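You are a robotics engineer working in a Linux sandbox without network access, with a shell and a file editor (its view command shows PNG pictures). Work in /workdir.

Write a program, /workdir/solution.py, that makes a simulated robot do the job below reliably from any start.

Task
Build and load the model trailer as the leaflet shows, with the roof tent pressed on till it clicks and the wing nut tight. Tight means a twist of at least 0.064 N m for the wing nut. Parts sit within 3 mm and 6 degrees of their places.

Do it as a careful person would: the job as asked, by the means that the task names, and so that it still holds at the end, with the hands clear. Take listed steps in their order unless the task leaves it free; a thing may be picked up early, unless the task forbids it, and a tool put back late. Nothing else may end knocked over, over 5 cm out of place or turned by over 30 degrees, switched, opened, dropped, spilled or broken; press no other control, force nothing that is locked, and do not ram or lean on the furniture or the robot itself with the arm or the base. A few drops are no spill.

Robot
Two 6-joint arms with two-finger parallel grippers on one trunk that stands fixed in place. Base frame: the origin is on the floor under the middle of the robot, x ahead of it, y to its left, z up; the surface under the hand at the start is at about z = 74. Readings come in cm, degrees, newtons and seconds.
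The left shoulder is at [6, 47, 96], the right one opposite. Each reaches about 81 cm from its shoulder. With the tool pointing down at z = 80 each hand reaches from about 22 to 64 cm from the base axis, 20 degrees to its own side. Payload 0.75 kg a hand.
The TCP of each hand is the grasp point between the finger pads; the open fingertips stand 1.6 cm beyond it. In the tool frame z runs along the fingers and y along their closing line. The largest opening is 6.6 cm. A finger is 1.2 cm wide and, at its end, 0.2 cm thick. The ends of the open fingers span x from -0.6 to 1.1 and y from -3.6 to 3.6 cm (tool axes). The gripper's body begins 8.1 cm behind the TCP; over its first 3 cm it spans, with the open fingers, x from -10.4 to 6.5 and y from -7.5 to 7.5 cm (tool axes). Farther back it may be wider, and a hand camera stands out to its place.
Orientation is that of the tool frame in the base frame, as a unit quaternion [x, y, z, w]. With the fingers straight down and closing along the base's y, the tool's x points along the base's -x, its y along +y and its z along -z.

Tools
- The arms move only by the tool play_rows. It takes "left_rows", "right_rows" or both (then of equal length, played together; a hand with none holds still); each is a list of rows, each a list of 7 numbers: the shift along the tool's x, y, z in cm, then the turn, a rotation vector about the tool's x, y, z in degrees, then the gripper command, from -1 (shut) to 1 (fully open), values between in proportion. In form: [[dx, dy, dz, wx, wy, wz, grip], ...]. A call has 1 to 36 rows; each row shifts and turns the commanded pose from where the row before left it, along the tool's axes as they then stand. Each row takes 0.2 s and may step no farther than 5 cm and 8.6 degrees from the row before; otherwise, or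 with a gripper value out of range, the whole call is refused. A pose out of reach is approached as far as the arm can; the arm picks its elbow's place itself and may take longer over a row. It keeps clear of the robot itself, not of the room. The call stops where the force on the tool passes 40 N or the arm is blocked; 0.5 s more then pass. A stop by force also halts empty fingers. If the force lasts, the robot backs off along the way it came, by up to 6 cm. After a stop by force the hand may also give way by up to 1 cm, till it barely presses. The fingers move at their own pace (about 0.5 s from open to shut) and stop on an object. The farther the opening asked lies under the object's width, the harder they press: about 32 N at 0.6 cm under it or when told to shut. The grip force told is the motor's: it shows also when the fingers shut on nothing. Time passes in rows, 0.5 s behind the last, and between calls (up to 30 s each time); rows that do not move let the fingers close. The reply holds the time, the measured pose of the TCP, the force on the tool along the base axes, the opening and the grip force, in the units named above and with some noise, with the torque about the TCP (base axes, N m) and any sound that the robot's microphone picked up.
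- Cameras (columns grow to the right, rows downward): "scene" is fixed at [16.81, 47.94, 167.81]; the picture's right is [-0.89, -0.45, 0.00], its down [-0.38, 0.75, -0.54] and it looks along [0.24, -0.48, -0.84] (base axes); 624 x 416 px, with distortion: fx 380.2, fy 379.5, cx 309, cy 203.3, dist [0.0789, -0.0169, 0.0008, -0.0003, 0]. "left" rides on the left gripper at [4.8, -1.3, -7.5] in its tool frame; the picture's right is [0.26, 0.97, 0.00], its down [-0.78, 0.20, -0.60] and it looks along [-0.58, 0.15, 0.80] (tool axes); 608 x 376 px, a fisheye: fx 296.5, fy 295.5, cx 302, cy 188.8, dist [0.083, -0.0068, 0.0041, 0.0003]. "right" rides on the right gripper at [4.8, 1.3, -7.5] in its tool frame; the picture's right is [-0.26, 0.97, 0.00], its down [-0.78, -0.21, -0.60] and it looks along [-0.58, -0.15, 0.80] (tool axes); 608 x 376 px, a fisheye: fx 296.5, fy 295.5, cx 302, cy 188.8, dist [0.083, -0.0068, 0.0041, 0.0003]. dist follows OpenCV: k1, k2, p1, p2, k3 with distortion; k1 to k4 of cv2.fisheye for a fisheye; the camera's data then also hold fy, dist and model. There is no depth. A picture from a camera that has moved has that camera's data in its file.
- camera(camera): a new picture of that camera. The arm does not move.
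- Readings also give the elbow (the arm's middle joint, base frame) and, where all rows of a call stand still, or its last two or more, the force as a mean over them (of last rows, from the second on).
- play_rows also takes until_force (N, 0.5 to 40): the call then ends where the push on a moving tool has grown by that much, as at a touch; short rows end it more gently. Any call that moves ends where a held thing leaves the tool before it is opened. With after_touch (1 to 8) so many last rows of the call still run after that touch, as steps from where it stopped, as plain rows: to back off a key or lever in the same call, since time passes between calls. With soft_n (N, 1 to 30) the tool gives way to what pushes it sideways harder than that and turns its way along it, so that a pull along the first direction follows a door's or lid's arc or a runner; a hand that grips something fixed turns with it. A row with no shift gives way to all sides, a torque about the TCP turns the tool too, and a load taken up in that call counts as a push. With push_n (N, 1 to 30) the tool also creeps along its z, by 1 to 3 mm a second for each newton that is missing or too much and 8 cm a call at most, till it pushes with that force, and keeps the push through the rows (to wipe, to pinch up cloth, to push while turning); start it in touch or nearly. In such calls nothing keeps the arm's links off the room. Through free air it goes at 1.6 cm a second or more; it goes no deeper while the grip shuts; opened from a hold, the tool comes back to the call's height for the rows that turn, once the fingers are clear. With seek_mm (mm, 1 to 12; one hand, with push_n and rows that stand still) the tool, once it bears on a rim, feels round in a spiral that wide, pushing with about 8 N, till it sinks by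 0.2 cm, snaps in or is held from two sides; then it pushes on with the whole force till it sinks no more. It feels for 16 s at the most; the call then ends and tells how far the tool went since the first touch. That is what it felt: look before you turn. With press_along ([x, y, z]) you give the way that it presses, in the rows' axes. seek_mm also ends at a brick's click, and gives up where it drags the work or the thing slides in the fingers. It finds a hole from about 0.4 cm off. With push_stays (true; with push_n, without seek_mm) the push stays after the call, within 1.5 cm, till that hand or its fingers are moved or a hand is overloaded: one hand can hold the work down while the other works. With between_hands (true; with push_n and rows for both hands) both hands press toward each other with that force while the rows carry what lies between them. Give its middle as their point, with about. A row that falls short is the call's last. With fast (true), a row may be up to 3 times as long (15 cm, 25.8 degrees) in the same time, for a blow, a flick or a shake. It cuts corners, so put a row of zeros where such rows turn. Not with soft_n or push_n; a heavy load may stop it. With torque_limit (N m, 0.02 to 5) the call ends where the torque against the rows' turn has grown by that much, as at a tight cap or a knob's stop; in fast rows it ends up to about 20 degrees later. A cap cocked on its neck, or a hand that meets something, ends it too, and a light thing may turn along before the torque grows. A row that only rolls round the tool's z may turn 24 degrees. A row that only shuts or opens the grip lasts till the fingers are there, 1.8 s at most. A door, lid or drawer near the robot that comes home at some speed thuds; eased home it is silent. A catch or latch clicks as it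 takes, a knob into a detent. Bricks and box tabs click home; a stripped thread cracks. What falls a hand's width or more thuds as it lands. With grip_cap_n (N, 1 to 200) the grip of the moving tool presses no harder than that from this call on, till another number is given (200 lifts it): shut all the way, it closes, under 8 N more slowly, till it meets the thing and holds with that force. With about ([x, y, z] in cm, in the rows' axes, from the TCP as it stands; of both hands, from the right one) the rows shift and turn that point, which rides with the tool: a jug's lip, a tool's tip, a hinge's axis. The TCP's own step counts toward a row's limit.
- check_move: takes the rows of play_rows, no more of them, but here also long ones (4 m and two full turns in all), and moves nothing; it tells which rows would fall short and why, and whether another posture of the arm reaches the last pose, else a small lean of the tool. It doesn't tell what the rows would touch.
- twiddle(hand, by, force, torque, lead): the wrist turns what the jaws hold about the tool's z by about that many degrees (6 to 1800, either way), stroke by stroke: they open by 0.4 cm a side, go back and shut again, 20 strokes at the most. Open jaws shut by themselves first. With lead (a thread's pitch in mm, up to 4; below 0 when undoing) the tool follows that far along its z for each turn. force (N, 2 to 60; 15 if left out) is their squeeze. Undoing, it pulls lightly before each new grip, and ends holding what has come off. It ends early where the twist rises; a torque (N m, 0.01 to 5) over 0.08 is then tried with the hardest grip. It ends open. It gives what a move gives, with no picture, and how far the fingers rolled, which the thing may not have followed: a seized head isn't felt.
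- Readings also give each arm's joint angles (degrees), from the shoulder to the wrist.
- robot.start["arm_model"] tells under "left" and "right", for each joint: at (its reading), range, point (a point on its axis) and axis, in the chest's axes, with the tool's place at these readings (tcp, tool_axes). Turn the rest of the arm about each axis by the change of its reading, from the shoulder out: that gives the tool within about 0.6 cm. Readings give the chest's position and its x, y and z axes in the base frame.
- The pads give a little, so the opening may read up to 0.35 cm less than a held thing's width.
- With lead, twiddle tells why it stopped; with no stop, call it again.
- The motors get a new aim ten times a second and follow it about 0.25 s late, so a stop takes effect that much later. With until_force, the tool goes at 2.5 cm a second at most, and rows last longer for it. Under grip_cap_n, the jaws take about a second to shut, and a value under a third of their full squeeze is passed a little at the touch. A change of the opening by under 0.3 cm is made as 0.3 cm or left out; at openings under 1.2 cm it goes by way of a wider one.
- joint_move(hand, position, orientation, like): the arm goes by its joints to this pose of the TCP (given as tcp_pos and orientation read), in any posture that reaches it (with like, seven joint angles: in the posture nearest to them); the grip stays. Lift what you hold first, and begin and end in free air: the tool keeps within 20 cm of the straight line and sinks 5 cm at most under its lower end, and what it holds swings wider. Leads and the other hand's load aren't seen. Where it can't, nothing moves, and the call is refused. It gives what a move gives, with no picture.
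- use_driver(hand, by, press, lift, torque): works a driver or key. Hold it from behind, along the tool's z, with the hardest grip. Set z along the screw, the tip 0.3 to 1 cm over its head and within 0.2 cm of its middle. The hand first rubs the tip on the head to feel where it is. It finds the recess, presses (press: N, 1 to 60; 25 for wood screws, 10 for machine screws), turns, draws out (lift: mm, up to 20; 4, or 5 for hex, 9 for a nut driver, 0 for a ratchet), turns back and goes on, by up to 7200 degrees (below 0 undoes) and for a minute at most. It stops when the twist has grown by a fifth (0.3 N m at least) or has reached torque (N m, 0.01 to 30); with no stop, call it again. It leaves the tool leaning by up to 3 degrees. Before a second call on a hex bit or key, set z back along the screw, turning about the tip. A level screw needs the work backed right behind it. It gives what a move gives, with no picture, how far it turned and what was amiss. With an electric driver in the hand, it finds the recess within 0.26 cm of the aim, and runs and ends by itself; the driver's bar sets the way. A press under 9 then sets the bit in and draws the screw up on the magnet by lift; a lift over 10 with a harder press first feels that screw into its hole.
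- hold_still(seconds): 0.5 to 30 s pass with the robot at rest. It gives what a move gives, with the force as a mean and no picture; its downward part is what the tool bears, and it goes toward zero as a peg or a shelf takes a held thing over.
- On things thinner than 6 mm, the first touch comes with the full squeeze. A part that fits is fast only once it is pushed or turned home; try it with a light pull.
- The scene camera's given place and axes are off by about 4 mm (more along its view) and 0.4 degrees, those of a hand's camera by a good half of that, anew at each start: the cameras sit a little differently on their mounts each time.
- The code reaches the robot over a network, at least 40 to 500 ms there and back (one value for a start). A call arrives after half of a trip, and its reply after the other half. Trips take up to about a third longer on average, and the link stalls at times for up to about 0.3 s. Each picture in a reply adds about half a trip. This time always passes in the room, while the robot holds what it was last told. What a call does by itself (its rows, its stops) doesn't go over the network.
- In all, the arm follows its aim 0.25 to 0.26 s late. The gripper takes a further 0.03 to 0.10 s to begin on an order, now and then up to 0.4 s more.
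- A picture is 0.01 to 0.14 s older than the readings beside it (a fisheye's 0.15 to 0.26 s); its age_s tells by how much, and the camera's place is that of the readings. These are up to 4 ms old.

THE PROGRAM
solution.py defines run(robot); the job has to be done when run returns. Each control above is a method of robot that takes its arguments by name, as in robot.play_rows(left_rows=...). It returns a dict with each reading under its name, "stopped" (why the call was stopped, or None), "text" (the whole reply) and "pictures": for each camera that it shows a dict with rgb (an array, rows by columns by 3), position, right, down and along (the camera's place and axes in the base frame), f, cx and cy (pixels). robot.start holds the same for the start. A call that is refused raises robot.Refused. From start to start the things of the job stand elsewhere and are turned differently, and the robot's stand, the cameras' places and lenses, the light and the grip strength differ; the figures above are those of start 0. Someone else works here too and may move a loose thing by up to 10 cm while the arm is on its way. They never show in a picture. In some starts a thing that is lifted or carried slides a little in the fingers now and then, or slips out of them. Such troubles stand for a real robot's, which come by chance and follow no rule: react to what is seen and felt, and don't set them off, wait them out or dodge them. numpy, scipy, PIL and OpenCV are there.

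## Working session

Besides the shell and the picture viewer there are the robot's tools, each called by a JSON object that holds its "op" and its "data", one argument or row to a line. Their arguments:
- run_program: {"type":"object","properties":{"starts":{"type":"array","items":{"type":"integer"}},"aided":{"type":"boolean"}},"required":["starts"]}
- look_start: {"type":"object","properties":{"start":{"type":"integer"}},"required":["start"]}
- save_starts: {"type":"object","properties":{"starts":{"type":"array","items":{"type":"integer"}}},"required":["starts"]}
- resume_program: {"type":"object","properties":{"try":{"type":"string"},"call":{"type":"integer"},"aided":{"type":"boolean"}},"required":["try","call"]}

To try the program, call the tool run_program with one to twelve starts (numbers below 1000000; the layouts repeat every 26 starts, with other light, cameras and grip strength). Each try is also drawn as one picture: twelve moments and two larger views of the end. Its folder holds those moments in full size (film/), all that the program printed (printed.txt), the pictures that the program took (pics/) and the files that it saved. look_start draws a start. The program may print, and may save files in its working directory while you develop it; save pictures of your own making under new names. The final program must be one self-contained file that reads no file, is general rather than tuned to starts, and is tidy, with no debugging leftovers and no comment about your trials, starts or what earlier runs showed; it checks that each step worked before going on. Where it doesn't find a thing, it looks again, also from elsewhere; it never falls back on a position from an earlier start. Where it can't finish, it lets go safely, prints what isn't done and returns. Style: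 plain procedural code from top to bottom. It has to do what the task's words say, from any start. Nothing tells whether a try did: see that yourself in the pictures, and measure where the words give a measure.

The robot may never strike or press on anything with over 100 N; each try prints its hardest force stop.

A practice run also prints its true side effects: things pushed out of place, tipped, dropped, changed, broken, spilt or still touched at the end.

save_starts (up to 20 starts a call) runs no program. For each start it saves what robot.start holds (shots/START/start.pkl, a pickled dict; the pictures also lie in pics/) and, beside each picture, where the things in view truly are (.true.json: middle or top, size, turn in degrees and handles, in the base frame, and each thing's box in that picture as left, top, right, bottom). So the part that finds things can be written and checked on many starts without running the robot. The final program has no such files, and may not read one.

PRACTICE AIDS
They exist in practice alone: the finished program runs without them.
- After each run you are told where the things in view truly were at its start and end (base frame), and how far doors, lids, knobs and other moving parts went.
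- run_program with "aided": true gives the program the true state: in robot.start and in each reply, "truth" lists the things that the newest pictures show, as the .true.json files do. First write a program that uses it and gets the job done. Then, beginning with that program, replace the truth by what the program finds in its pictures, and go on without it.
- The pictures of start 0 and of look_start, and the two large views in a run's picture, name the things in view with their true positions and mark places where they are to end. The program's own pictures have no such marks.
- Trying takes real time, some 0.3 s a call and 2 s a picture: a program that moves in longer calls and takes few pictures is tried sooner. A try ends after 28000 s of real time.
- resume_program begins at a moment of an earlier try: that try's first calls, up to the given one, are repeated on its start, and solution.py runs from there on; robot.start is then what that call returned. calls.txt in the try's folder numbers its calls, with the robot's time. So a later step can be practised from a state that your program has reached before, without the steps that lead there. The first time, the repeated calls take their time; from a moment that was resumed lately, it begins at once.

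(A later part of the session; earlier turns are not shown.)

View /workdir/v/f196c.png

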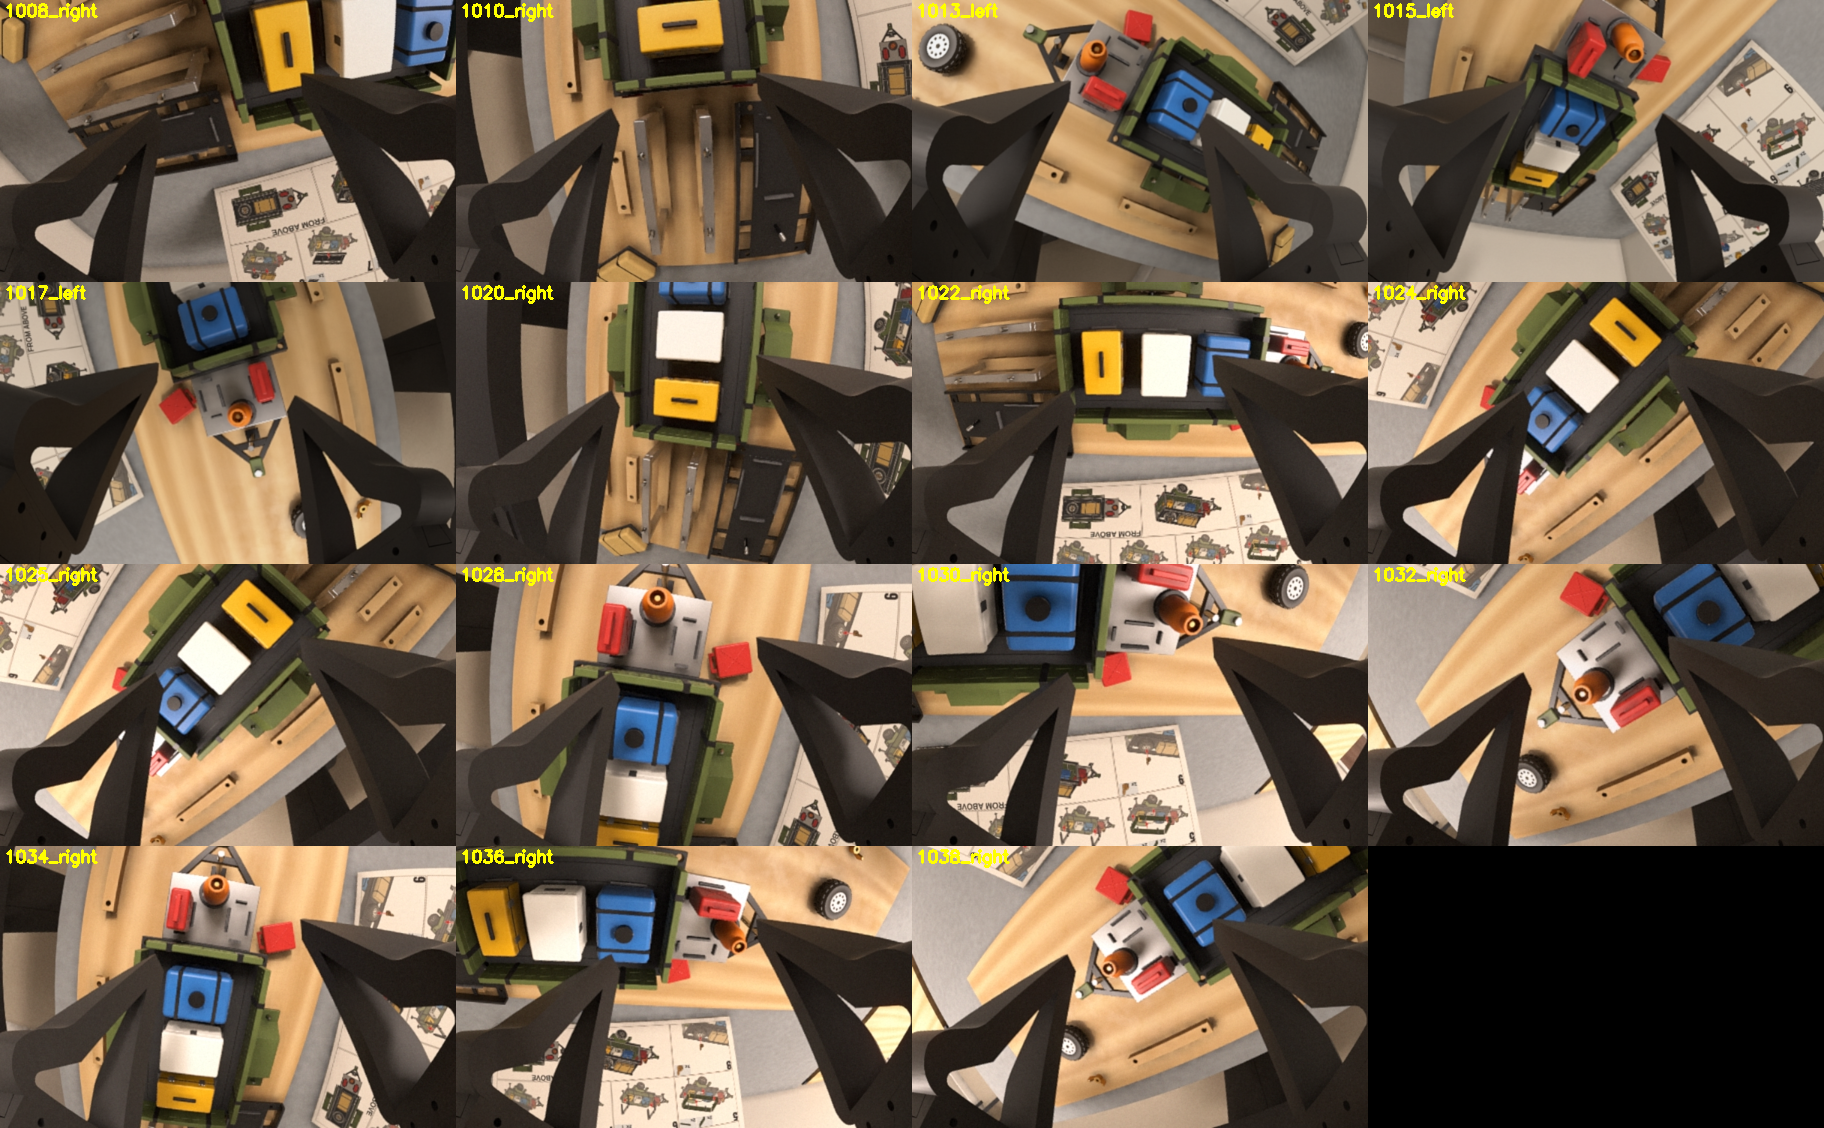

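```bash
cd /workdir; sed -n 1438,1676p solution.py
```

```text
def strikes_body(points):
    """Whether any of these points in the tool's frame lies within the gripper's body."""
    x, z = points[:, 0], points[:, 2]
    return np.any((-11 < x) & (x < 7) & (z < np.where(x < -2.8, -9, -6.3)))


def grasps_of(kind, points):
    """The tool's frames in the part's frame, with the widths that they hold and their costs."""
    leans, tip = np.r_[-60:61:5, 70:291:10], FINGERTIP * (0.25 if kind == "nut" else 1, 1, 1)
    entries = [(frame(point) @ line @ turn(2, flip) @ turn(1, 180 + lean) @ frame((0, 0, depth) - tip),
                width, cost + 0.1 * np.hypot(*point[:2]))
               for lines, width, holds, depth, cost in GRIPS[kind]
               for line in lines for flip in (0, 180) for point in holds for lean in leans]
    entries = [entry for entry in entries if not strikes_body(carry(inverse(entry[0]), points[::3]))]
    return dict(zip(("poses", "widths", "costs"), map(np.array, zip(*entries))))


def hold_costs(poses, part, lift=3.0):
    """For each pose of a part, each hand and each grasp: how hard it is to hold the part so and lift it."""
    grasps = part["grasps"]
    costs = np.full((len(poses), len(HANDS), len(grasps["costs"])), np.inf)
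    for pose, row in zip(poses, costs):
        upward = pose[2] @ grasps["poses"]
        lean = np.degrees(np.arccos(np.clip(-upward[:, 2], -1, 1)))
        usable = (lean < 56) & (np.abs(upward[:, 1]) < 0.45)
        usable &= (upward[:, :3] @ HAND_CORNERS.T).min(1) + upward[:, 3] > carry(pose, part["skin"])[:, 2].min() + 0.1
        tools = pose @ grasps["poses"][usable]
        for k, hand in enumerate(HANDS):
            row[k, usable] = strain(hand, np.stack([tools, raised(tools, lift)])).mean(0)
        row += (lean / 45) ** 2 + grasps["costs"] / 2
    return costs


def seat_costs(poses, part):
    """The same for poses on the trailer, where the nut has to be held by its wings from straight above."""
    grasps = part["grasps"]
    if part["kind"] != "nut":
        return np.where(grasps["costs"] < MAKESHIFT, hold_costs(poses, part), np.inf)
    axial = (grasps["poses"][:, 2, 2] < -0.999) & (grasps["widths"] == grasps["widths"].max())
    return np.where(axial, hold_costs(poses, part, 0.0), np.inf)


def likenesses(part, pose):
    """The poses in which a part looks and fits the same."""
    step = 15 if part["kind"] in (*ROUND, "nut") else 360 if part["kind"] == "rack" else 180
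    return [pose @ turn(2, angle) for angle in range(0, 360, step)]


def relay_poses(job, part, space):
    """Free poses for a part, upright or lying as it does now: some where both hands reach, some near it."""
    board, up = job["board"]["pose"], part["pose"][2, :3]
    lanes = np.r_[np.arange(-12.5, 13, 1.5), [] if part["kind"] in ROUND else STRIP]
    spots = carry(board, [(x, y, 0) for x in lanes for y in np.arange(-38.5, 39, 1.5)])
    spots[:, 2] = ground_height(job, spots)
    shared = np.max([np.linalg.norm((spots - SHOULDERS[hand])[:, :2], axis=1) for hand in HANDS], axis=0)
    near = np.linalg.norm(spots - part["pose"][:3, 3], axis=1) + 99 * (spots[:, 2] < board[2, 3])
    rests = [] if part["kind"] in ("side", "end", "hoop") else [np.eye(4)]
    if up[2] < 0.7:
        axis = np.eye(3)[np.abs(up).argmax()] * np.sign(up[np.abs(up).argmax()])
        rests.append(frame(rotation=Rotation.align_vectors([(0, 0, 1)], [axis])[0].as_matrix()))
    poses = []
    for rest in rests:
        rest = rest @ frame(-part["skin"].mean(0))
        rest = raised(rest, -carry(rest, part["skin"])[:, 2].min())
        turned = [turn(2, yaw_of(board) + yaw) @ rest for yaw in range(0, 360, 15)]
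        outlines = [carry(pose, np.vstack([part["skin"][::3], *part["shape"]["solids"]])) * (1, 1, 0) for pose in turned]
        for order, count in ((shared, 4), (near, 2)):
            taken = []
            for spot in spots[np.argsort(order)]:
                level = 2 if spot[2] == board[2, 3] else 1
                if any(np.linalg.norm(spot - other) < 4 for other in taken) or headroom(space[level], spot[None]) < -0.7:
                    continue
                free = [frame(spot) @ pose for pose, outline in zip(turned, outlines)
                        if headroom(space[level], spot + outline) > -0.7
                        and ground_height(job, spot + outline).min() == spot[2]]
                poses, taken = poses + free, taken + [spot] * bool(free)
                if len(taken) == count:
                    break
    return poses


def cramping(job, space, part, pose, index, spare):
    """What it costs for lack of room to have the open fingers round a part, at one of its grasps."""
    top = carry(pose, part["skin"])[:, 2].max()
    width, pose = part["grasps"]["widths"][index], pose @ part["grasps"]["poses"][index]
    fingers = finger_points(job, min(WIDE_OPEN, width + spare))
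    if not all(clearance(job, space, raised(backed(pose, distance), 0.3), fingers[::4]) for distance in (3, 6)):
        return np.inf
    between = carry(pose, finger_points(job, 0, width / 2)[::3])
    if np.any((between[:, 2] > top + 1.5) & (heights_over(space[0], between) < 0)):
        return np.inf
    level = clearance(job, space, pose, fingers)
    if level == 0 and clearance(job, space, raised(pose, 0.25), finger_points(job, width + spare / 2)) == 0:
        return np.inf
    return CRAMPED[level]


def move_of(part, hand, index, goal, then):
    """A hand takes the part to a goal; then is "seat", "rest" or the move of the other hand that takes it over."""
    return {"hand": hand, "grasp": part["grasps"]["poses"][index], "width": part["grasps"]["widths"][index],
            "goal": goal, "then": then}


def air_costs(move):
    """How hard it is for a hand to come to its grasp from its own side, with the part at each pose in the air."""
    tools, side = IN_THE_AIR @ move["grasp"], 1 if move["hand"] == "left" else -1
    usable, costs = (side * tools[:, 1, 2] < -0.45) & (tools[:, 2, 2] < 0.1), np.full(len(tools), np.inf, np.float32)
    costs[usable] = strain(move["hand"], np.stack([tools[usable], backed(tools[usable], HANDOVER_RUN)])).mean(0)
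    return costs


def handover(job, move, takers):
    """Completes a move by the best of the takers: moves of the other hand with their costs. Gives its cost too."""
    def sweep(move, distances):
        points = np.vstack([finger_points(job, move["width"] + 1)[::3], job["gripper"]["body"][::2]])
        return np.vstack([carry(backed(move["grasp"], distance), points) for distance in distances])

    giving, giver = air_costs(move), KDTree(sweep(move, (0, 3, 6)))
    options = [((giving + costs).min(), (giving + costs).argmin(), taker) for costs, taker in takers]
    for cost, at, taker in sorted((option for option in options if option[0] < np.inf), key=lambda option: option[0]):
        if all(giver.query(sweep(taker, [back]), distance_upper_bound=1.7)[0].min() == np.inf for back in (0, 3, 6)):
            return cost, {**move, "goal": IN_THE_AIR[at], "then": taker}
    return np.inf, None


def takers_of(job, space, part, goals):
    """For each hand, its best moves after a handover: to the seat, or else back to the other hand."""
    grasps, costs, takers = part["grasps"], 1.5 * seat_costs(goals, part), {hand: [] for hand in HANDS}
    for k, hand in enumerate(HANDS):
        for index in np.argsort(costs[:, k].min(0))[:150]:
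            move = move_of(part, hand, index, goals[costs[:, k, index].argmin()], "seat")
            cost = costs[:, k, index].min() + cramping(job, space, part, move["goal"], index, PLAY_TO_LEAVE)
            takers[hand] += [(cost + air_costs(move), move)] if cost < np.inf else []
    usual = np.flatnonzero((grasps["costs"] < MAKESHIFT) & (grasps["poses"][:, 2, 2] < -0.7))
    for hand in [hand for hand in HANDS if not takers[hand]]:
        for index in usual[::1 + len(usual) // 100]:
            cost, move = handover(job, move_of(part, hand, index, None, None), takers[other_hand(hand)])
            takers[hand] += [(cost + RELAY_COST + air_costs(move), move)] if move else []
    return takers


def plan_move(job, part, goals):
    """The first move of the cheapest way of a part to one of some poses, or None if there is no way.
    Node 0 is where the part is; then come the goals, a handover in the air, and the spots to rest it on."""
    grasps, space = part["grasps"], height_map(job, [part["name"]])
    poses = [part["pose"], *goals, np.eye(4), *relay_poses(job, part, space)]
    costs, air, first = hold_costs(poses, part), 1 + len(goals), 2 + len(goals)
    for hand, grasp in part["failed"]:
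        unlike = np.linalg.norm((grasps["poses"] - grasp) * (1, 1, 1, 0.3), axis=(1, 2))
        costs[0, HANDS.index(hand)] += np.exp(-(unlike / 0.6) ** 2)
    costs[1:air], costs[air] = 1.5 * seat_costs(goals, part), HANDOVER_COST
    checked, takers, handovers = np.zeros(costs.shape[::2], bool), {}, {}
    while True:
        values = [np.r_[np.inf, np.zeros(air), np.full(len(poses) - first, np.inf)]]
        for _ in range(2):
            onward = (costs + values[-1][:, None, None]).min(0)
            values.append(np.r_[values[0][:first], (costs[first:] + onward).min((1, 2)) + RELAY_COST])
        node, legs, unchecked = 0, [], set()
        for value in values[::-1]:
            onward = costs + value[:, None, None]
            totals = costs[node] + onward.min(0)
            ranked = [(node, onward[:, hand, grasp].argmin(), hand, grasp, totals[hand, grasp])
                      for hand, grasp in zip(*np.unravel_index(np.argsort(totals, axis=None)[:40], totals.shape))
                      if totals[hand, grasp] < np.inf]
            if not ranked:
                return None
            legs.append(ranked[0])
            if not checked[ranked[0][:2], ranked[0][3]].all():
                unchecked |= {(end, grasp) for *ends, _, grasp, _ in ranked for end in ends if not checked[end, grasp]}
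            node = ranked[0][1]
            if node < first:
                break
        if not unchecked:
            _, node, hand, grasp, cost = legs[0]
            if node == air:
                return handovers[hand, grasp]
            return move_of(part, HANDS[hand], grasp, poses[node], "seat" if node < air else "rest")
        for node, grasp in {(node, grasp) for node, grasp in unchecked if node != air}:
            spare = PLAY_TO_LEAVE if 0 < node < air else PLAY_TO_TAKE
            costs[node, :, grasp] += cramping(job, space, part, poses[node], grasp, spare)
            checked[node, grasp] = True
        for _, grasp in unchecked if all(node == air for node, _ in unchecked) else ():
            takers = takers or takers_of(job, space, part, goals)
            for k, hand in enumerate(HANDS):
                cost, handovers[k, grasp] = handover(job, move_of(part, hand, grasp, None, None), takers[other_hand(hand)])
                costs[air, k, grasp] += cost
            checked[air, grasp] = True


def free_shifts(job, part):
    """The level shifts, shortest first, that take a part near the ground to a free spot without pushing anything."""
    points = carry(raised(part["pose"], 0.5), part["skin"])
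    beside = height_map(job, [part["name"]], (0, points[:, 2].max()))[0]
    touching = (heights_over(beside, points) < 0).sum()
    for distance, bearing in product(range(1, 13), range(0, 360, 20)):
        way = np.arange(distance, 0, -0.5)[:, None] * turn(2, bearing)[:3, 0]
        touches = ((heights_over(beside, points + shift) < 0).sum() for shift in way)
        if headroom(beside, points + way[0]) > 0 and all(count <= touching for count in touches):
            yield way[0]


def way_out(job, part):
    """The shortest shift that takes a part on the ground from under an overhang, or None."""
    points, ground = carry(part["pose"], part["skin"]), job["board"]["pose"][2, 3]
    above = height_map(job, [part["name"]], (ground + 2.5, np.inf))[1]
    outline = points * (1, 1, 0) + (0, 0, ground + 1.8)
    if points[:, 2].min() > ground + 2 or headroom(above, outline) > 0:
        return None
    return next((shift for shift in free_shifts(job, part) if headroom(above, outline + shift) > 0), None)


def grip_cost(job, space, part, pose):
    """The cost of the best way to grip a part at a pose."""
    costs, best = hold_costs([pose], part)[0].min(0), np.inf
    for index in np.argsort(costs)[:60]:
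        if costs[index] < best:
            best = min(best, costs[index] + cramping(job, space, part, pose, index, PLAY_TO_TAKE))
    return best


def better_spots(job, part):
    """The shifts over the board or table after which a part is easier to grip, best first."""
    space, points = height_map(job, [part["name"]]), carry(part["pose"], part["skin"])
    now, ground, options = grip_cost(job, space, part, part["pose"]), ground_height(job, points).min(), []
    for shift in free_shifts(job, part):
        distance, there = np.linalg.norm(shift), points + 1.2 * shift
        on_table = carry(inverse(job["board"]["pose"]), there)[:, 0].min() > TABLE_EDGE
        if round(distance) % 2 == 0 and on_table and ground_height(job, there).min() >= ground:
            options.append((grip_cost(job, space, part, frame(shift) @ part["pose"]) + 0.15 * distance, shift))
    return [shift for cost, shift in sorted(options, key=lambda option: option[0]) if cost < now - 1]


# ---------------------------------------------------------------------------------------------
# Handling: looking closely, taking a part, and putting it down.
# ---------------------------------------------------------------------------------------------
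SEEN, FULL_REACH = 0.5, 60.2
LOOKOUTS = [(-10, 32, 0), (12, 32, 0), (-8, 8, 0), (-8, -14, 0), (-6, -38, 0), (12, -20, 0)]  # in the board's frame
BODY_HEIGHTS = {"tank": 3.45, "cooler": 3.45, "chest": 2.9, "can": 3.9, "tent": 2.38}
```

```bash
cd /workdir; sed -n 1773,2040p solution.py
```

```text
def nearer_hand(point):
    return min(HANDS, key=lambda hand: np.linalg.norm(point - SHOULDERS[hand]))


def views_round(job, hand, point, distance):
    """Views down onto a point from several sides."""
    arm = job["arms"][hand]
    outward = np.degrees(np.arctan2(*(point - SHOULDERS[hand])[1::-1]))
    arm["opening"] = 0 if arm["load"] else WIDE_OPEN
    for yaw in outward + np.array([-110, -20, 110]):
        pose = look_pose(job, hand, point, distance, yaw, 25, yaw + 180)
        if pose is not None and travel(job, hand, pose):
            yield look(job, hand)


def search_trailer(job, hand):
    """Looks for the trailer round where it was last. False if it isn't found."""
    for view in views_round(job, hand, job["trailer"]["pose"][:3, 3], 30):
        fit = find_large(view, loaded_trailer(job), level_trailer(job), 5, 30, blockers(job, *on_trailer(job)))
        if fit:
            move_trailer(job, fit["pose"])
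            return True
    return False


def search(job, part):
    """Looks for a part round where it was last, then all over the table. False if it isn't found."""
    board, views, found = job["board"]["pose"], [], [(FOUND, None)]
    last, part["pose"] = [] if part["pose"] is None else [carry(part["pose"], part["skin"].mean(0))], None
    for point in last + list(carry(board, LOOKOUTS)):
        point[2] = board[2, 3]
        views = views[-3:] + list(views_round(job, nearer_hand(point), point, 28))
        found += [locate(job, part, views, likely_spots(job, part, views))] if views else []
        if last and point is last[0] and found[-1][0] < SURELY_FOUND:
            found.append(comb(job, part, views, point))
        score, pose = max(found, key=lambda entry: entry[0])
        for guess in [] if pose is None else lengthwise(part, pose):
            near = best_views(job, part, carry(guess, part["skin"].mean(0)), views, 3)
            found.append(agree(job, part, guess, doubt_about(part, guess, 0.35, 4), near))
        score, pose = max(found, key=lambda entry: entry[0])
        if score > (SEEN if part["kind"] == "nut" else 0.58):
            break
    part["pose"] = pose
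    return pose is not None


def backed_clear(job, space, pose, distance):
    """The pose, backed off at least so far, and farther till the wide open hand is well clear."""
    fingers = finger_points(job, WIDE_OPEN, WIDE_OPEN / 2)
    while distance < 16 and clearance(job, space, backed(pose, distance), fingers) < 3:
        distance += 1
    return backed(pose, distance)


def reachable(hand, pose):
    return within_reach(hand, pose) if strain(hand, pose) == np.inf else pose


def roomy_opening(job, space, pose, width, least):
    """An opening for a thing of this width that leaves the most room both inside and outside the fingers."""
    for spare, level in ((2.0, 3), (1.4, 3), (1.2, 2), (0.9, 2), (0.7, 1)):
        opening = min(WIDE_OPEN, width + spare)
        if spare > least and clearance(job, space, pose, finger_points(job, opening)) >= level:
            return opening
    return min(WIDE_OPEN, width + least)


def withdraw(job, hand, distance=7):
    """Draws the open fingers back from a thing, then opens them wide."""
    pose = tool_pose(job, hand)
    glide(job, hand, backed(pose, 2.5), 0.8)
    glide(job, hand, reachable(hand, backed_clear(job, height_map(job), pose, distance)))
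    set_opening(job, hand, WIDE_OPEN)


def close_on(job, hand, pose, width):
    """Goes in to a pose and shuts the fingers. False unless they then hold something of this width."""
    arm = job["arms"][hand]
    glide(job, hand, backed(pose, 0.6), 0.7)
    if gap(tool_pose(job, hand), backed(pose, 0.6))[0] < 0.7 and settle(job, hand, pose, 0.13):
        opening = arm["opening"]
        if gap(tool_pose(job, hand), pose)[0] < 0.45 and set_opening(job, hand, 0) and -0.4 < arm["width"] - width < 0.25:
            return True
        set_opening(job, hand, opening)
    withdraw(job, hand)
    return False


def grip(job, part, move):
    """From a hand's length away, looks at a part and grips it. False if that didn't work, None if it isn't there."""
    hand, grasp, planned = move["hand"], move["grasp"], part["pose"]
    arm, space, view = job["arms"][hand], height_map(job, [part["name"]]), look(job, hand)
    if not sight(job, view, part, 0.35, 4):
        return None
    if part["kind"] in BODY_HEIGHTS and tilt_of(part["pose"]) > 45 and not job["arms"][other_hand(hand)]["load"]:
        sight_ends(job, view, part)
    if np.dot(gap(planned, part["pose"]), (1, 0.1)) > 1.6:
        return False
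    pose = part["pose"] @ grasp
    set_opening(job, hand, roomy_opening(job, space, pose, move["width"], PLAY_TO_TAKE - 0.1))
    inside = carry(inverse(grasp), part["skin"])
    inside = inside[(np.abs(inside[:, 0] - FINGERTIP[0]) < 1.5) & (np.abs(inside[:, 1]) < move["width"] / 2 + 0.3)]
    glide(job, hand, backed(pose, FINGERTIP[2] - inside[:, 2].min() + 0.9), 1.5)
    part["failed"].append((hand, grasp))
    if not sight(job, look(job, hand), part, 0.08, 1):
        withdraw(job, hand)
        return False if sight(job, look(job, hand), part, 0.35, 4) else None
    if not close_on(job, hand, part["pose"] @ grasp, move["width"]):
        return False
    slid = to_twist(inverse(tool_pose(job, hand)) @ part["pose"] @ grasp) * (1, 0, 1, 0, 1, 0)
    arm.update(load=part, hold=from_twist(slid) @ inverse(grasp), held=arm["width"], source=part["pose"])
    part["failed"] = []
    return True


def take(job, part, move):
    """Goes to a resting part and grips it. False if that didn't work; the part's pose is then what is known."""
    hand = move["hand"]
    job["arms"][hand]["opening"] = WIDE_OPEN
    travel(job, hand, reachable(hand, backed_clear(job, height_map(job), part["pose"] @ move["grasp"], 7)))
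    taken = grip(job, part, move)
    if taken is None:
        search(job, part)
    return taken


def holding(job, hand):
    """Whether the hand still has its part. If not, the hand is opened."""
    arm = job["arms"][hand]
    if arm["load"] and ("left the tool" in (job["reply"]["stopped"] or "") or arm["width"] < arm["held"] - 0.3):
        arm["load"]["pose"], arm["load"] = held_pose(job, hand), None
        set_opening(job, hand, min(WIDE_OPEN, arm["held"] + PLAY_TO_TAKE))
    return arm["load"] is not None


def carrying_pose(job, hand, pose, height=0.0):
    """The tool's pose that brings the held part to a pose, or so high over it."""
    return within_reach(hand, raised(pose, height) @ inverse(job["arms"][hand]["hold"]), FULL_REACH)


def carry_to(job, hand, pose, height):
    """Draws the held part from under any overhang, lifts it and takes it over a pose. False if it is lost on the way."""
    shift = way_out(job, job["arms"][hand]["load"])
    if shift is not None:
        glide(job, hand, raised(tool_pose(job, hand), 0.5), 0.5, free=False)
        glide(job, hand, frame(1.2 * shift) @ tool_pose(job, hand), 0.7, free=False)
    glide(job, hand, reachable(hand, raised(tool_pose(job, hand), 1.8)), 0.6, free=False)
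    for _ in range(3):
        if not holding(job, hand) or travel(job, hand, carrying_pose(job, hand, pose, height)):
            break
    return holding(job, hand)


def let_go(job, hand, spare):
    arm = job["arms"][hand]
    part, pose = arm["load"], tool_pose(job, hand)
    opening = roomy_opening(job, height_map(job, [part["name"]]), pose, arm["width"], spare)
    part["pose"], arm["load"] = held_pose(job, hand), None
    set_opening(job, hand, min(opening, arm["width"] + 1.4))
    withdraw(job, hand)


def set_down(job, hand, pose):
    """Puts the held part down on the board or table. False if it is lost on the way."""
    part = job["arms"][hand]["load"]
    if not carry_to(job, hand, pose, 2.0):
        return False
    sight_load(job, look(job, hand))
    glide(job, hand, carrying_pose(job, hand, pose, 0.7), 0.7)
    glide(job, hand, carrying_pose(job, hand, pose, -0.15), 0.3, free=False)
    if not holding(job, hand):
        return False
    let_go(job, hand, PLAY_TO_TAKE)
    part["pose"] = pose
    return True


def spare_place(job, hand):
    """Where the held part can be put away: in its holder, or on the handiest free spot."""
    arm, part = job["arms"][hand], job["arms"][hand]["load"]
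    poses = relay_poses(job, {**part, "pose": frame(part["pose"][:3, 3])}, height_map(job, [part["name"]]))
    if part["name"] in HOLDERS or not poses:
        return job["board"]["pose"] @ flat(*HOLDERS.get(part["name"], (0, 0, 0)))
    return min(poses, key=lambda pose: strain(hand, pose @ inverse(arm["hold"])))


def hand_over(job, move):
    """Passes the held part to the other hand in free air. False unless that hand then has it."""
    giver, onward = move["hand"], move["then"]
    taker, part = onward["hand"], job["arms"][giver]["load"]
    if not carry_to(job, giver, move["goal"], 0):
        return False
    sight_load(job, look(job, giver))
    job["arms"][taker].update(parked=False, opening=WIDE_OPEN)
    ends = np.array([tool_pose(job, taker), backed(part["pose"] @ onward["grasp"], HANDOVER_RUN)])
    follow(job, taker, swing_path(taker, *arm_joints(taker, ends)))
    for _ in range(3):
        glide(job, taker, backed(part["pose"] @ onward["grasp"], 7))
        if not holding(job, giver) or grip(job, part, onward):
            break
    leaving = giver if job["arms"][taker]["load"] else taker
    if leaving == giver:
        let_go(job, giver, PLAY_TO_TAKE)
        job["arms"][taker]["source"] = spare_place(job, taker)
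    glide(job, leaving, backed(part["pose"] @ (move if leaving == giver else onward)["grasp"], HANDOVER_RUN))
    park(job, leaving)
    return holding(job, taker)


def dragging_pose(job, part, shift):
    """The hand and the pose in which its shut fingertips can best press on a part's top all along a shift, or None."""
    space, tops, fingers = height_map(job, [part["name"]]), height_map(job)[0], finger_points(job, 0)[::2]
    cells = np.argwhere(cv2.erode((tops > space[0] + 0.3).astype(np.uint8), np.ones((7, 7), np.uint8)))
    spots = np.c_[MAP_CORNER + CELL * cells, tops[tuple(cells.T)] - CELL][::1 + len(cells) // 40]
    turns = np.array([pointing(yaw, lean, toward) for yaw in range(0, 360, 30)
                      for lean, toward in [(0, 0), *product((20, 40, 52), range(0, 360, 45))]])
    points = carry(part["pose"], part["skin"])
    ahead, aside, _ = carry(turn(2, -np.degrees(np.arctan2(shift[1], shift[0]))), spots - points.mean(0)).T
    unsteady = 0.5 * np.abs(aside) + 0.3 * max(0, np.ptp(points[:, 2]) - 2) * ahead
    poses = np.array([frame(spot) @ turns @ frame(-FINGERTIP) for spot in spots]).reshape(-1, 4, 4)
    costs = np.array([strain(hand, np.stack([poses, frame(shift) @ poses])).sum(0) for hand in HANDS])
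    costs += 4 * (1 + poses[:, 2, 2]) + np.repeat(unsteady, len(turns))
    for k, index in zip(*np.unravel_index(np.argsort(costs, axis=None)[:np.isfinite(costs).sum()], costs.shape)):
        way = (poses[index], backed(poses[index], 4), frame(shift / 2) @ poses[index], frame(shift) @ poses[index])
        if all(clearance(job, space, raised(pose, 0.3), fingers) > 1 for pose in way):
            return HANDS[k], poses[index]
    return None, None


def drag_free(job, part):
    """Drags a part that no hand can grip into the open, pressing on its top. False if there is no way to."""
    for shift in better_spots(job, part)[:24:3]:
        hand, pose = dragging_pose(job, part, shift)
        if hand:
            break
    else:
        return False
    touch, arm = inverse(part["pose"]) @ pose, job["arms"][hand]
    arm["opening"] = WIDE_OPEN
    travel(job, hand, reachable(hand, backed_clear(job, height_map(job), pose, 7)))
    if sight(job, look(job, hand), part, 0.35, 4) and gap(part["pose"] @ touch, pose)[0] < 1:
        set_opening(job, hand, 0)
        glide(job, hand, backed(part["pose"] @ touch, 0.8), 1.0)
        glide(job, hand, part["pose"] @ touch, 0.3, free=False)
        aims = [frame(shift * share) @ arm["aim"] for share in np.r_[0, 0, 0, 0, np.linspace(0, 1.15, 20)]]
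        play(job, hand, aims, push_n=4, press_along=[float(value) for value in -tool_pose(job, hand)[2, :3]])
        arm["aim"], part["pose"] = arm_pose(hand, arm["read"]), frame(shift) @ part["pose"]
        withdraw(job, hand)
    return bool(sight(job, look(job, hand), part, 0.7, 10)) or search(job, part)


# ---------------------------------------------------------------------------------------------
# Fitting a held part into its seat, with the idle hand's camera as a witness from the side.
# ---------------------------------------------------------------------------------------------
PEGGED = ("side", "end", "hoop", "rack")
GATES = {  # the heights over its seat at which a part can catch on the way in; pockets take a part at 0.5
    "mudguard": [1.06], "bottle": [0.65], "side": [1.1], "end": [1.1], "hoop": [2.72, 1.1], "rack": [1.0],
    "wheel": [3.03, 1.9], "tent": [0.35], "nut": [0.78]}
SLACK = {"side": 0.6, "end": 0.6, "hoop": 0.6, "rack": 0.5, "wheel": 0.45, "tent": 0.25, "nut": 0.19}  # else 0.35
ENTERED = {  # the heights over its seat under which a part is past its last gate; 0.33 in a pocket
    "mudguard": 0.83, "bottle": 0.42, "side": 0.65, "end": 0.65, "hoop": 0.65, "rack": 0.55, "nut": 1.1}
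THREAD_TAKES = 0.65  # the height over its seat under which the nut hangs on the stud's thread and mustn't be lifted
NUDGES = [radius * turn(2, angle)[:2, 0] for radius, angles in
          ((0, (0, 0, 0, 0, 0)), (0.13, (0, 180, 90, 270)), (0, (0, 0)), (0.22, (30, 210, 90, 270, 150, 330)),
           (0.34, (0, 180, 90, 270, 45, 225, 135, 315))) for angle in angles]
SWAYS = [share * nudge for share in (1, 1, 1.4) for nudge in NUDGES[-8:]]
NEW_POSTS = (1, 4, 10)  # the attempts at which the witness takes a new post
```

```bash
cd /workdir; sed -n 2040,2360p solution.py
```

```text
def feet_of(part):
    points = part["skin"]
    return points[points[:, 2] < points[:, 2].min() + 0.3] * ((0, 0, 1) if part["kind"] in ("wheel", "nut") else 1)


def misses(part, pose, place):
    """How far a part's lowest points lie from their places: the most sideways, and the most upward."""
    miss = carry(inverse(place) @ pose, feet_of(part)) - feet_of(part)
    return np.linalg.norm(miss[:, :2], axis=1).max(), miss[:, 2].max()


def load_doubt(job, hand):
    """The doubt about a held part's pose over the trailer, as long as only its own hand has seen it."""
    part, pads = job["arms"][hand]["load"], tool_pose(job, hand) @ frame(FINGERTIP)
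    return part["doubt"] + spinless(part, seen_from(part["pose"], pads, spread(0.08, 0.06, 0.12, 1.8, 1.0, 0.5)))


def foot_doubt(job, hand, joints):
    """How far off sideways the held part's feet might still be after a picture by the witness at these joint angles."""
    part, witness = job["arms"][hand]["load"], other_hand(hand)
    read = joints - job["arms"][witness]["offsets"]
    view = aim_view(job, {"lens": job["lenses"][witness], "by": witness, "read": read, "width": WIDE_OPEN})
    index = visible_edges(view, part["shape"], part["pose"], holder_blockers(job, hand) + blockers(job, part))
    _, normals, weights, motion = project_edges(view, part["shape"], part["pose"], index)
    rows = np.einsum("ni,nij->nj", normals, motion)
    doubt = np.linalg.inv(rows.T * weights @ rows / 4 + np.linalg.inv(load_doubt(job, hand) + 1e-8 * np.eye(6)))
    return max(np.sqrt(np.trace(seen_from(frame(foot), np.eye(4), doubt)[:2, :2])) for foot in feet_of(part)[::3])


def post_witness(job, hand, seat):
    """Takes the idle hand to where it best sees the held part over its seat, but not where it has been before."""
    def apart(joints):
        return holder.query(limb_points(job, witness, joints))[0].min()

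    witness, part = other_hand(hand), job["arms"][hand]["load"]
    arm = job["arms"][witness]
    if not arm["parked"]:
        park(job, witness)
    tools = (tool_pose(job, hand), carrying_pose(job, hand, job["trailer"]["pose"] @ seat))
    holder = KDTree(np.vstack([limb_points(job, hand, arm_joints(hand, tool)) for tool in tools]))
    space, fingers = height_map(job), finger_points(job, WIDE_OPEN)[::3]
    rolls = np.array([turn(2, spin) @ turn(1, dip) @ frame(-arm["mount"][:3, 3])
                      for spin in range(0, 360, 20) for dip in (20, 32)])
    posts = []
    for bearing, slope, distance in product(range(0, 360, 15), (15, 27, 39, 51), (18, 22, 27)):
        eye = backed(flat(*part["pose"][:3, 3], bearing) @ turn(1, 90 + slope), distance)
        costs = strain(witness, eye @ rolls)
        for k in np.argsort(costs)[:min(10, np.isfinite(costs).sum())]:
            pose = eye @ rolls[k]
            joints = arm_joints(witness, pose)
            if clearance(job, space, raised(pose, -1), fingers) == 3 and apart(joints) > 4.5:
                known = sum(np.exp(-(np.linalg.norm(eye[:3, 2] - line) / 0.5) ** 2) for line in arm["posts"])
                posts.append((foot_doubt(job, hand, joints) / 0.015 + costs[k] + 2 * known, pose, eye[:3, 2]))
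                break
    for _, pose, line in sorted(posts, key=lambda post: post[0])[:25]:
        path = travel_path(job, witness, pose)
        if all(apart(joints) > 3.5 for joints in path):
            arm.update(parked=False, opening=WIDE_OPEN, posts=arm["posts"] + [line])
            follow(job, witness, path)
            return


def sight_across(job, hand, carrier):
    """Lets the witness look at how the held part stands to the trailer, and corrects the hold by that."""
    arm, trailer = job["arms"][hand], job["trailer"]
    part, base, doubt = arm["load"], trailer["pose"], load_doubt(job, hand)
    relative, view = inverse(base) @ part["pose"], take_view(job, other_hand(hand))
    if sight_trailer(job, view, carrier, 0.2):
        guess, others = trailer["pose"] @ relative, blockers(job, part)
        fit, wider = (fit_pose(view, part["shape"], guess, doubt * k, others) for k in (1, 9))
        fit = wider if wider["match"] > fit["match"] + 0.08 else fit
        for guess in lengthwise(part, guess) if fit["match"] < 0.68 and part["kind"] in ("side", "end") else ():
            slid = fit_pose(view, part["shape"], guess, 9 * doubt, others)
            fit = slid if slid["match"] > max(0.75, fit["match"] + 0.1) else fit
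        if fit["match"] > FOUND and fit["count"] > 10:
            relative = inverse(trailer["pose"]) @ fit["pose"]
    move_trailer(job, base)
    part["pose"], arm["hold"] = base @ relative, inverse(tool_pose(job, hand)) @ base @ relative


def sight_both(job, hand, carrier):
    """Looks again at the held part and the trailer under it. False if the part isn't seen."""
    view = look(job, hand)
    if not (holding(job, hand) and sight_load(job, view)):
        return False
    sight_trailer(job, view, carrier, 0.1)
    if not job["arms"][other_hand(hand)]["parked"]:
        sight_across(job, hand, carrier)
    return True


def height_over(job, hand, place):
    return (inverse(place) @ held_pose(job, hand))[2, 3]


def hover(job, hand, aim, height):
    """Brings the held part to rest so high over its aim, coming down afresh till it hangs true."""
    for attempt in range(5):
        if attempt:
            glide(job, hand, carrying_pose(job, hand, aim, height + 0.5), 0.7)
        settle(job, hand, carrying_pose(job, hand, aim, height), 0.07, 2)
        aside, high = misses(job["arms"][hand]["load"], held_pose(job, hand), raised(aim, height))
        if aside < 0.08 + 0.01 * attempt and abs(high) < 0.25:
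            break


def lower(job, hand, aim, top, bottom):
    """Lowers the held part from one height over its aim to another by short steps. False as soon as it is blocked."""
    hover(job, hand, aim, top)
    for height in np.linspace(top, bottom, int((top - bottom) / 0.55) + 2)[1:]:
        glide(job, hand, carrying_pose(job, hand, aim, height), 0.3, free=False)
        if not holding(job, hand) or height_over(job, hand, aim) > height + 0.45 or bearing_on(job, hand, 15):
            return False
    return True


def work_down(job, hand, aim):
    """Works the held wheel down the stud. Where it catches it is swayed, for lifting it could lift the rack."""
    sways, sway, height = iter(SWAYS), np.zeros(2), height_over(job, hand, aim)
    while sway is not None and height > 0.4 and holding(job, hand):
        glide(job, hand, carrying_pose(job, hand, aim @ frame((*sway, 0)), height - 0.55), 0.3, free=False)
        last, height = height, height_over(job, hand, aim)
        sway = next(sways, None) if last - height < 0.12 else sway / 2
    if holding(job, hand):
        glide(job, hand, carrying_pose(job, hand, aim, max(height - 0.55, -0.15)), 0.3, free=False)


def clicked(job, part):
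    return part["kind"] == "tent" and job["snaps"] > 0


def press_home(job, hand):
    """Presses the held tent straight down, harder and harder. True if it has clicked.
    The fingers may slide down it, so the hand eases off where it is: going back up would lift the rack."""
    start = job["arms"][hand]["aim"]
    for depth in np.arange(0.6, 4.5, 0.35):
        if not play(job, hand, [raised(start, -depth)] * 3) or bearing_on(job, hand, 18 if job["snaps"] else 30):
            break
    play(job, hand, [arm_pose(hand, job["arms"][hand]["read"])] * 2)
    return job["snaps"] > 0


def in_reach(job, hand, seat):
    """Whether the hand still has its part and can bring it to the mouth of its seat, as it now lies in the fingers."""
    if not holding(job, hand):
        return False
    mouth = raised(job["trailer"]["pose"] @ seat, GATES.get(job["arms"][hand]["load"]["kind"], [0.5])[-1])
    return gap(carrying_pose(job, hand, mouth) @ job["arms"][hand]["hold"], mouth)[0] < 0.1


def lower_in(job, hand, seat, carrier, heights, nudge):
    """Lowers the held part into its seat, with a look at each of the heights and at the end.
    True if it has gone in, False if it hasn't, None if it is out of sight or its seat out of reach."""
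    part, trailer = job["arms"][hand]["load"], job["trailer"]
    settle(job, hand, carrying_pose(job, hand, trailer["pose"] @ seat, heights[0]), 0.1, 2)
    for top, bottom in zip(heights, heights[1:] + [LET_GO.get(part["kind"], 0) - 0.15]):
        if not (sight_both(job, hand, carrier) and in_reach(job, hand, seat)):
            return None
        if top < heights[0] and height_over(job, hand, trailer["pose"] @ seat) > top + 0.45:
            return False
        if part["kind"] == "wheel" and top == heights[-1]:
            work_down(job, hand, trailer["pose"] @ seat)
            return True
        if not lower(job, hand, trailer["pose"] @ seat @ frame((*nudge, 0)), top - 0.15, bottom) and top > heights[-1]:
            return False
    if not sight_both(job, hand, carrier):
        return None
    aside, high = misses(part, part["pose"], trailer["pose"] @ seat)
    threaded = part["kind"] == "nut" and aside < 0.45 and high < THREAD_TAKES
    entered = threaded or (aside < SLACK.get(part["kind"], 0.35) and high < ENTERED.get(part["kind"], 0.33))
    return press_home(job, hand) if part["kind"] == "tent" and (entered or job["snaps"]) else entered


def bring_over(job, hand, seat, carrier, height):
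    """Carries the held part over its seat and sights both. False if one of them is lost or the seat out of reach."""
    for _ in range(2):
        if not (in_reach(job, hand, seat) and carry_to(job, hand, job["trailer"]["pose"] @ seat, height)):
            break
        view = look(job, hand)
        sight_load(job, view)
        if sight_trailer(job, view, carrier, 0.4):
            if not in_reach(job, hand, seat):
                break
            settle(job, hand, carrying_pose(job, hand, job["trailer"]["pose"] @ seat, height - 0.3), 0.4, 1)
            return True
        if not search_trailer(job, hand):
            break
    return False


def insert(job, hand, seat, carrier):
    """Takes the held part to its seat on the trailer and lowers it in. False if it didn't go in."""
    part, trailer, witness = job["arms"][hand]["load"], job["trailer"], other_hand(hand)
    clear = -0.15 - headroom(height_map(job, [part["name"]])[2], carry(trailer["pose"] @ seat, part["skin"]))
    heights = [gate + 0.45 for gate in GATES.get(part["kind"], [0.5])]
    heights = [clear] + heights if clear > heights[0] + 0.6 else [max(clear, heights[0])] + heights[1:]
    job["arms"][witness]["posts"], job["snaps"], outcomes, first = [], 0, [], 0
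    if not bring_over(job, hand, seat, carrier, heights[0] + 1.5):
        return False
    for attempt, nudge in enumerate(NUDGES if part["kind"] in PEGGED else NUDGES[:12]):
        if attempt + (part["kind"] in PEGGED) in NEW_POSTS:
            settle(job, hand, carrying_pose(job, hand, trailer["pose"] @ seat, heights[first]), 0.1, 2)
            post_witness(job, hand, seat)
        outcomes.append(lower_in(job, hand, seat, carrier, heights[first:], nudge))
        if outcomes[-1] or clicked(job, part) or not in_reach(job, hand, seat):
            break
        first = max(0, sum(height > height_over(job, hand, trailer["pose"] @ seat) + 0.1 for height in heights) - 1)
        glide(job, hand, carrying_pose(job, hand, trailer["pose"] @ seat, heights[first] + 0.25), 0.5, free=False)
        if outcomes[-2:] == [None, None]:
            break
    if not job["arms"][witness]["parked"]:
        park(job, witness)
    return (outcomes[-1] or clicked(job, part)) and holding(job, hand)


def put_back(job, hand):
    """Returns the held part to where it was taken from. False if it is lost on the way."""
    part, source = job["arms"][hand]["load"], job["arms"][hand]["source"]
    if not in_holder(job, {**part, "pose": source}):
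        return set_down(job, hand, source)
    for nudge in NUDGES[3:] if carry_to(job, hand, source, 2.0) else ():
        settle(job, hand, carrying_pose(job, hand, source, 1.7), 0.1, 2)
        view = look(job, hand)
        sight_load(job, view)
        holder = sight_stock(job, view, part)
        aim = (source if holder is None else holder) @ frame((*nudge, 0))
        if lower(job, hand, aim, 1.4, -0.15) or not holding(job, hand):
            break
    if not holding(job, hand):
        return False
    let_go(job, hand, PLAY_TO_TAKE)
    return True


# ---------------------------------------------------------------------------------------------
# Checking that parts sit at their seats. A lean hardly shows from above, so it takes several sides.
# ---------------------------------------------------------------------------------------------
OUTER = ("mudguard", "can", "bottle")  # the parts that the rack doesn't cover
POCKETED = ("tank", "cooler", "chest", "can", "bottle")  # out of its pocket, such a part stands on a rim 0.5 high


def aim_by_trailer(job, view, carrier):
    """Aims a view so that it shows the trailer where it is believed to be. False if it doesn't show it."""
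    base = job["trailer"]["pose"]
    seen = sight_trailer(job, view, carrier, 0.2)
    view["camera"] = base @ inverse(job["trailer"]["pose"]) @ view["camera"]
    move_trailer(job, base)
    return seen


def support(job, part, pose, views):
    """The share of a part's edges that some views bear out at a pose."""
    doubt, others = doubt_about(part, pose, 0.06, 0.7), blockers(job, part)
    fits = [refine_pose(view, part["shape"], pose, pose, doubt, others) for view in views]
    return sum(fit["count"] for fit in fits) / (3 + sum(fit["edges"] for fit in fits))


def seat_evidence(job, part, place, views, *guesses):
    """How well some views bear out that a part sits at its place, how well that it is off it, and its pose then."""
    on, off = [support(job, part, place, views)], [(0, None)]
    for view, guess in product(views, (place, *guesses)):
        pose = fit_pose(view, part["shape"], guess, doubt_about(part, guess, 0.3, 6), blockers(job, part))["pose"]
        aside, high = misses(part, pose, place)
        miss = max(aside * min(1, 0.35 / SLACK.get(part["kind"], 0.35)), high)
        if miss < 0.2:
            on.append(support(job, part, pose, views))
        elif miss > (0.42 if part["kind"] in POCKETED else 0.3):
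            off.append((support(job, part, pose, views), pose))
    return max(on), *max(off, key=lambda entry: entry[0])


def borne_out(part, on, off, margin):
    return on > max(FOUND if part["kind"] == "nut" else SEEN, off - margin)


def sits(job, hand, part, seat, carrier):
    """Looks from two or more sides whether a part sits at its seat. If it doesn't, its pose is found anew.
    A slight miss that stays however often the part is fitted counts for less, as the light can feign one."""
    place, views, on, off = job["trailer"]["pose"] @ seat, [], 0, 0
    for view in chain([look(job, hand)], views_round(job, hand, carry(place, part["skin"].mean(0)), 17)):
        if aim_by_trailer(job, view, carrier) and len(visible_edges(view, part["shape"], place, blockers(job, part))) > 15:
            views.append(view)
            on, off, pose = seat_evidence(job, part, place, views, part["pose"])
            if len(views) > 1 and (on > max(SEEN, off) + 0.05 or off > max(SEEN, on) + 0.1):
                break
    if borne_out(part, on, off, 0.04 + 0.05 * min(2, part["refits"])):
        return True
    part["refits"] += 1
    if off > SEEN:
        part["pose"] = pose
    else:
        search(job, part)
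    return False


def inspect(job):
    """Looks the trailer over. A part that has shifted, as a closer look bears out, no longer counts as fitted."""
    move_trailer(job, level_trailer(job))
    covered = named(job, "rack")[0]["seat"] is not None
    views = [view for hand, y in (("left", 10), ("right", -2))
             for view in views_round(job, hand, carry(job["trailer"]["pose"], (0, y, 2)), 21)
             if aim_by_trailer(job, view, "trailer")]
    for part in [part for part in on_trailer(job)[1:] if part["kind"] in OUTER or not covered]:
        middle = carry(part["pose"], part["skin"].mean(0))
        near = best_views(job, part, middle, views, 3)
        on, off, _ = seat_evidence(job, part, part["pose"], near)
        if near and not borne_out(part, on, off, 0.12):
            seat, part["seat"] = part["seat"], None
            part["seat"] = seat if sits(job, nearer_hand(middle), part, seat, "trailer") else None


# ---------------------------------------------------------------------------------------------
# The steps of the job.
# ---------------------------------------------------------------------------------------------
STANDS = list(product((0, -3, -4.3, -5.2, -5.7, -6, -6.4), (0, -1, -2, -3, -3.6, -5), (10, 5, 0, -10, -20, -27)))
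WINGS, WINGS_FREE, WINGS_GRIP = 3.02, 5.2, frame((0, 0, 2.36)) @ turn(2, 90) @ turn(1, 180)
AMPLE_TWIST, BEYOND_REACH = 0.13, 12
```

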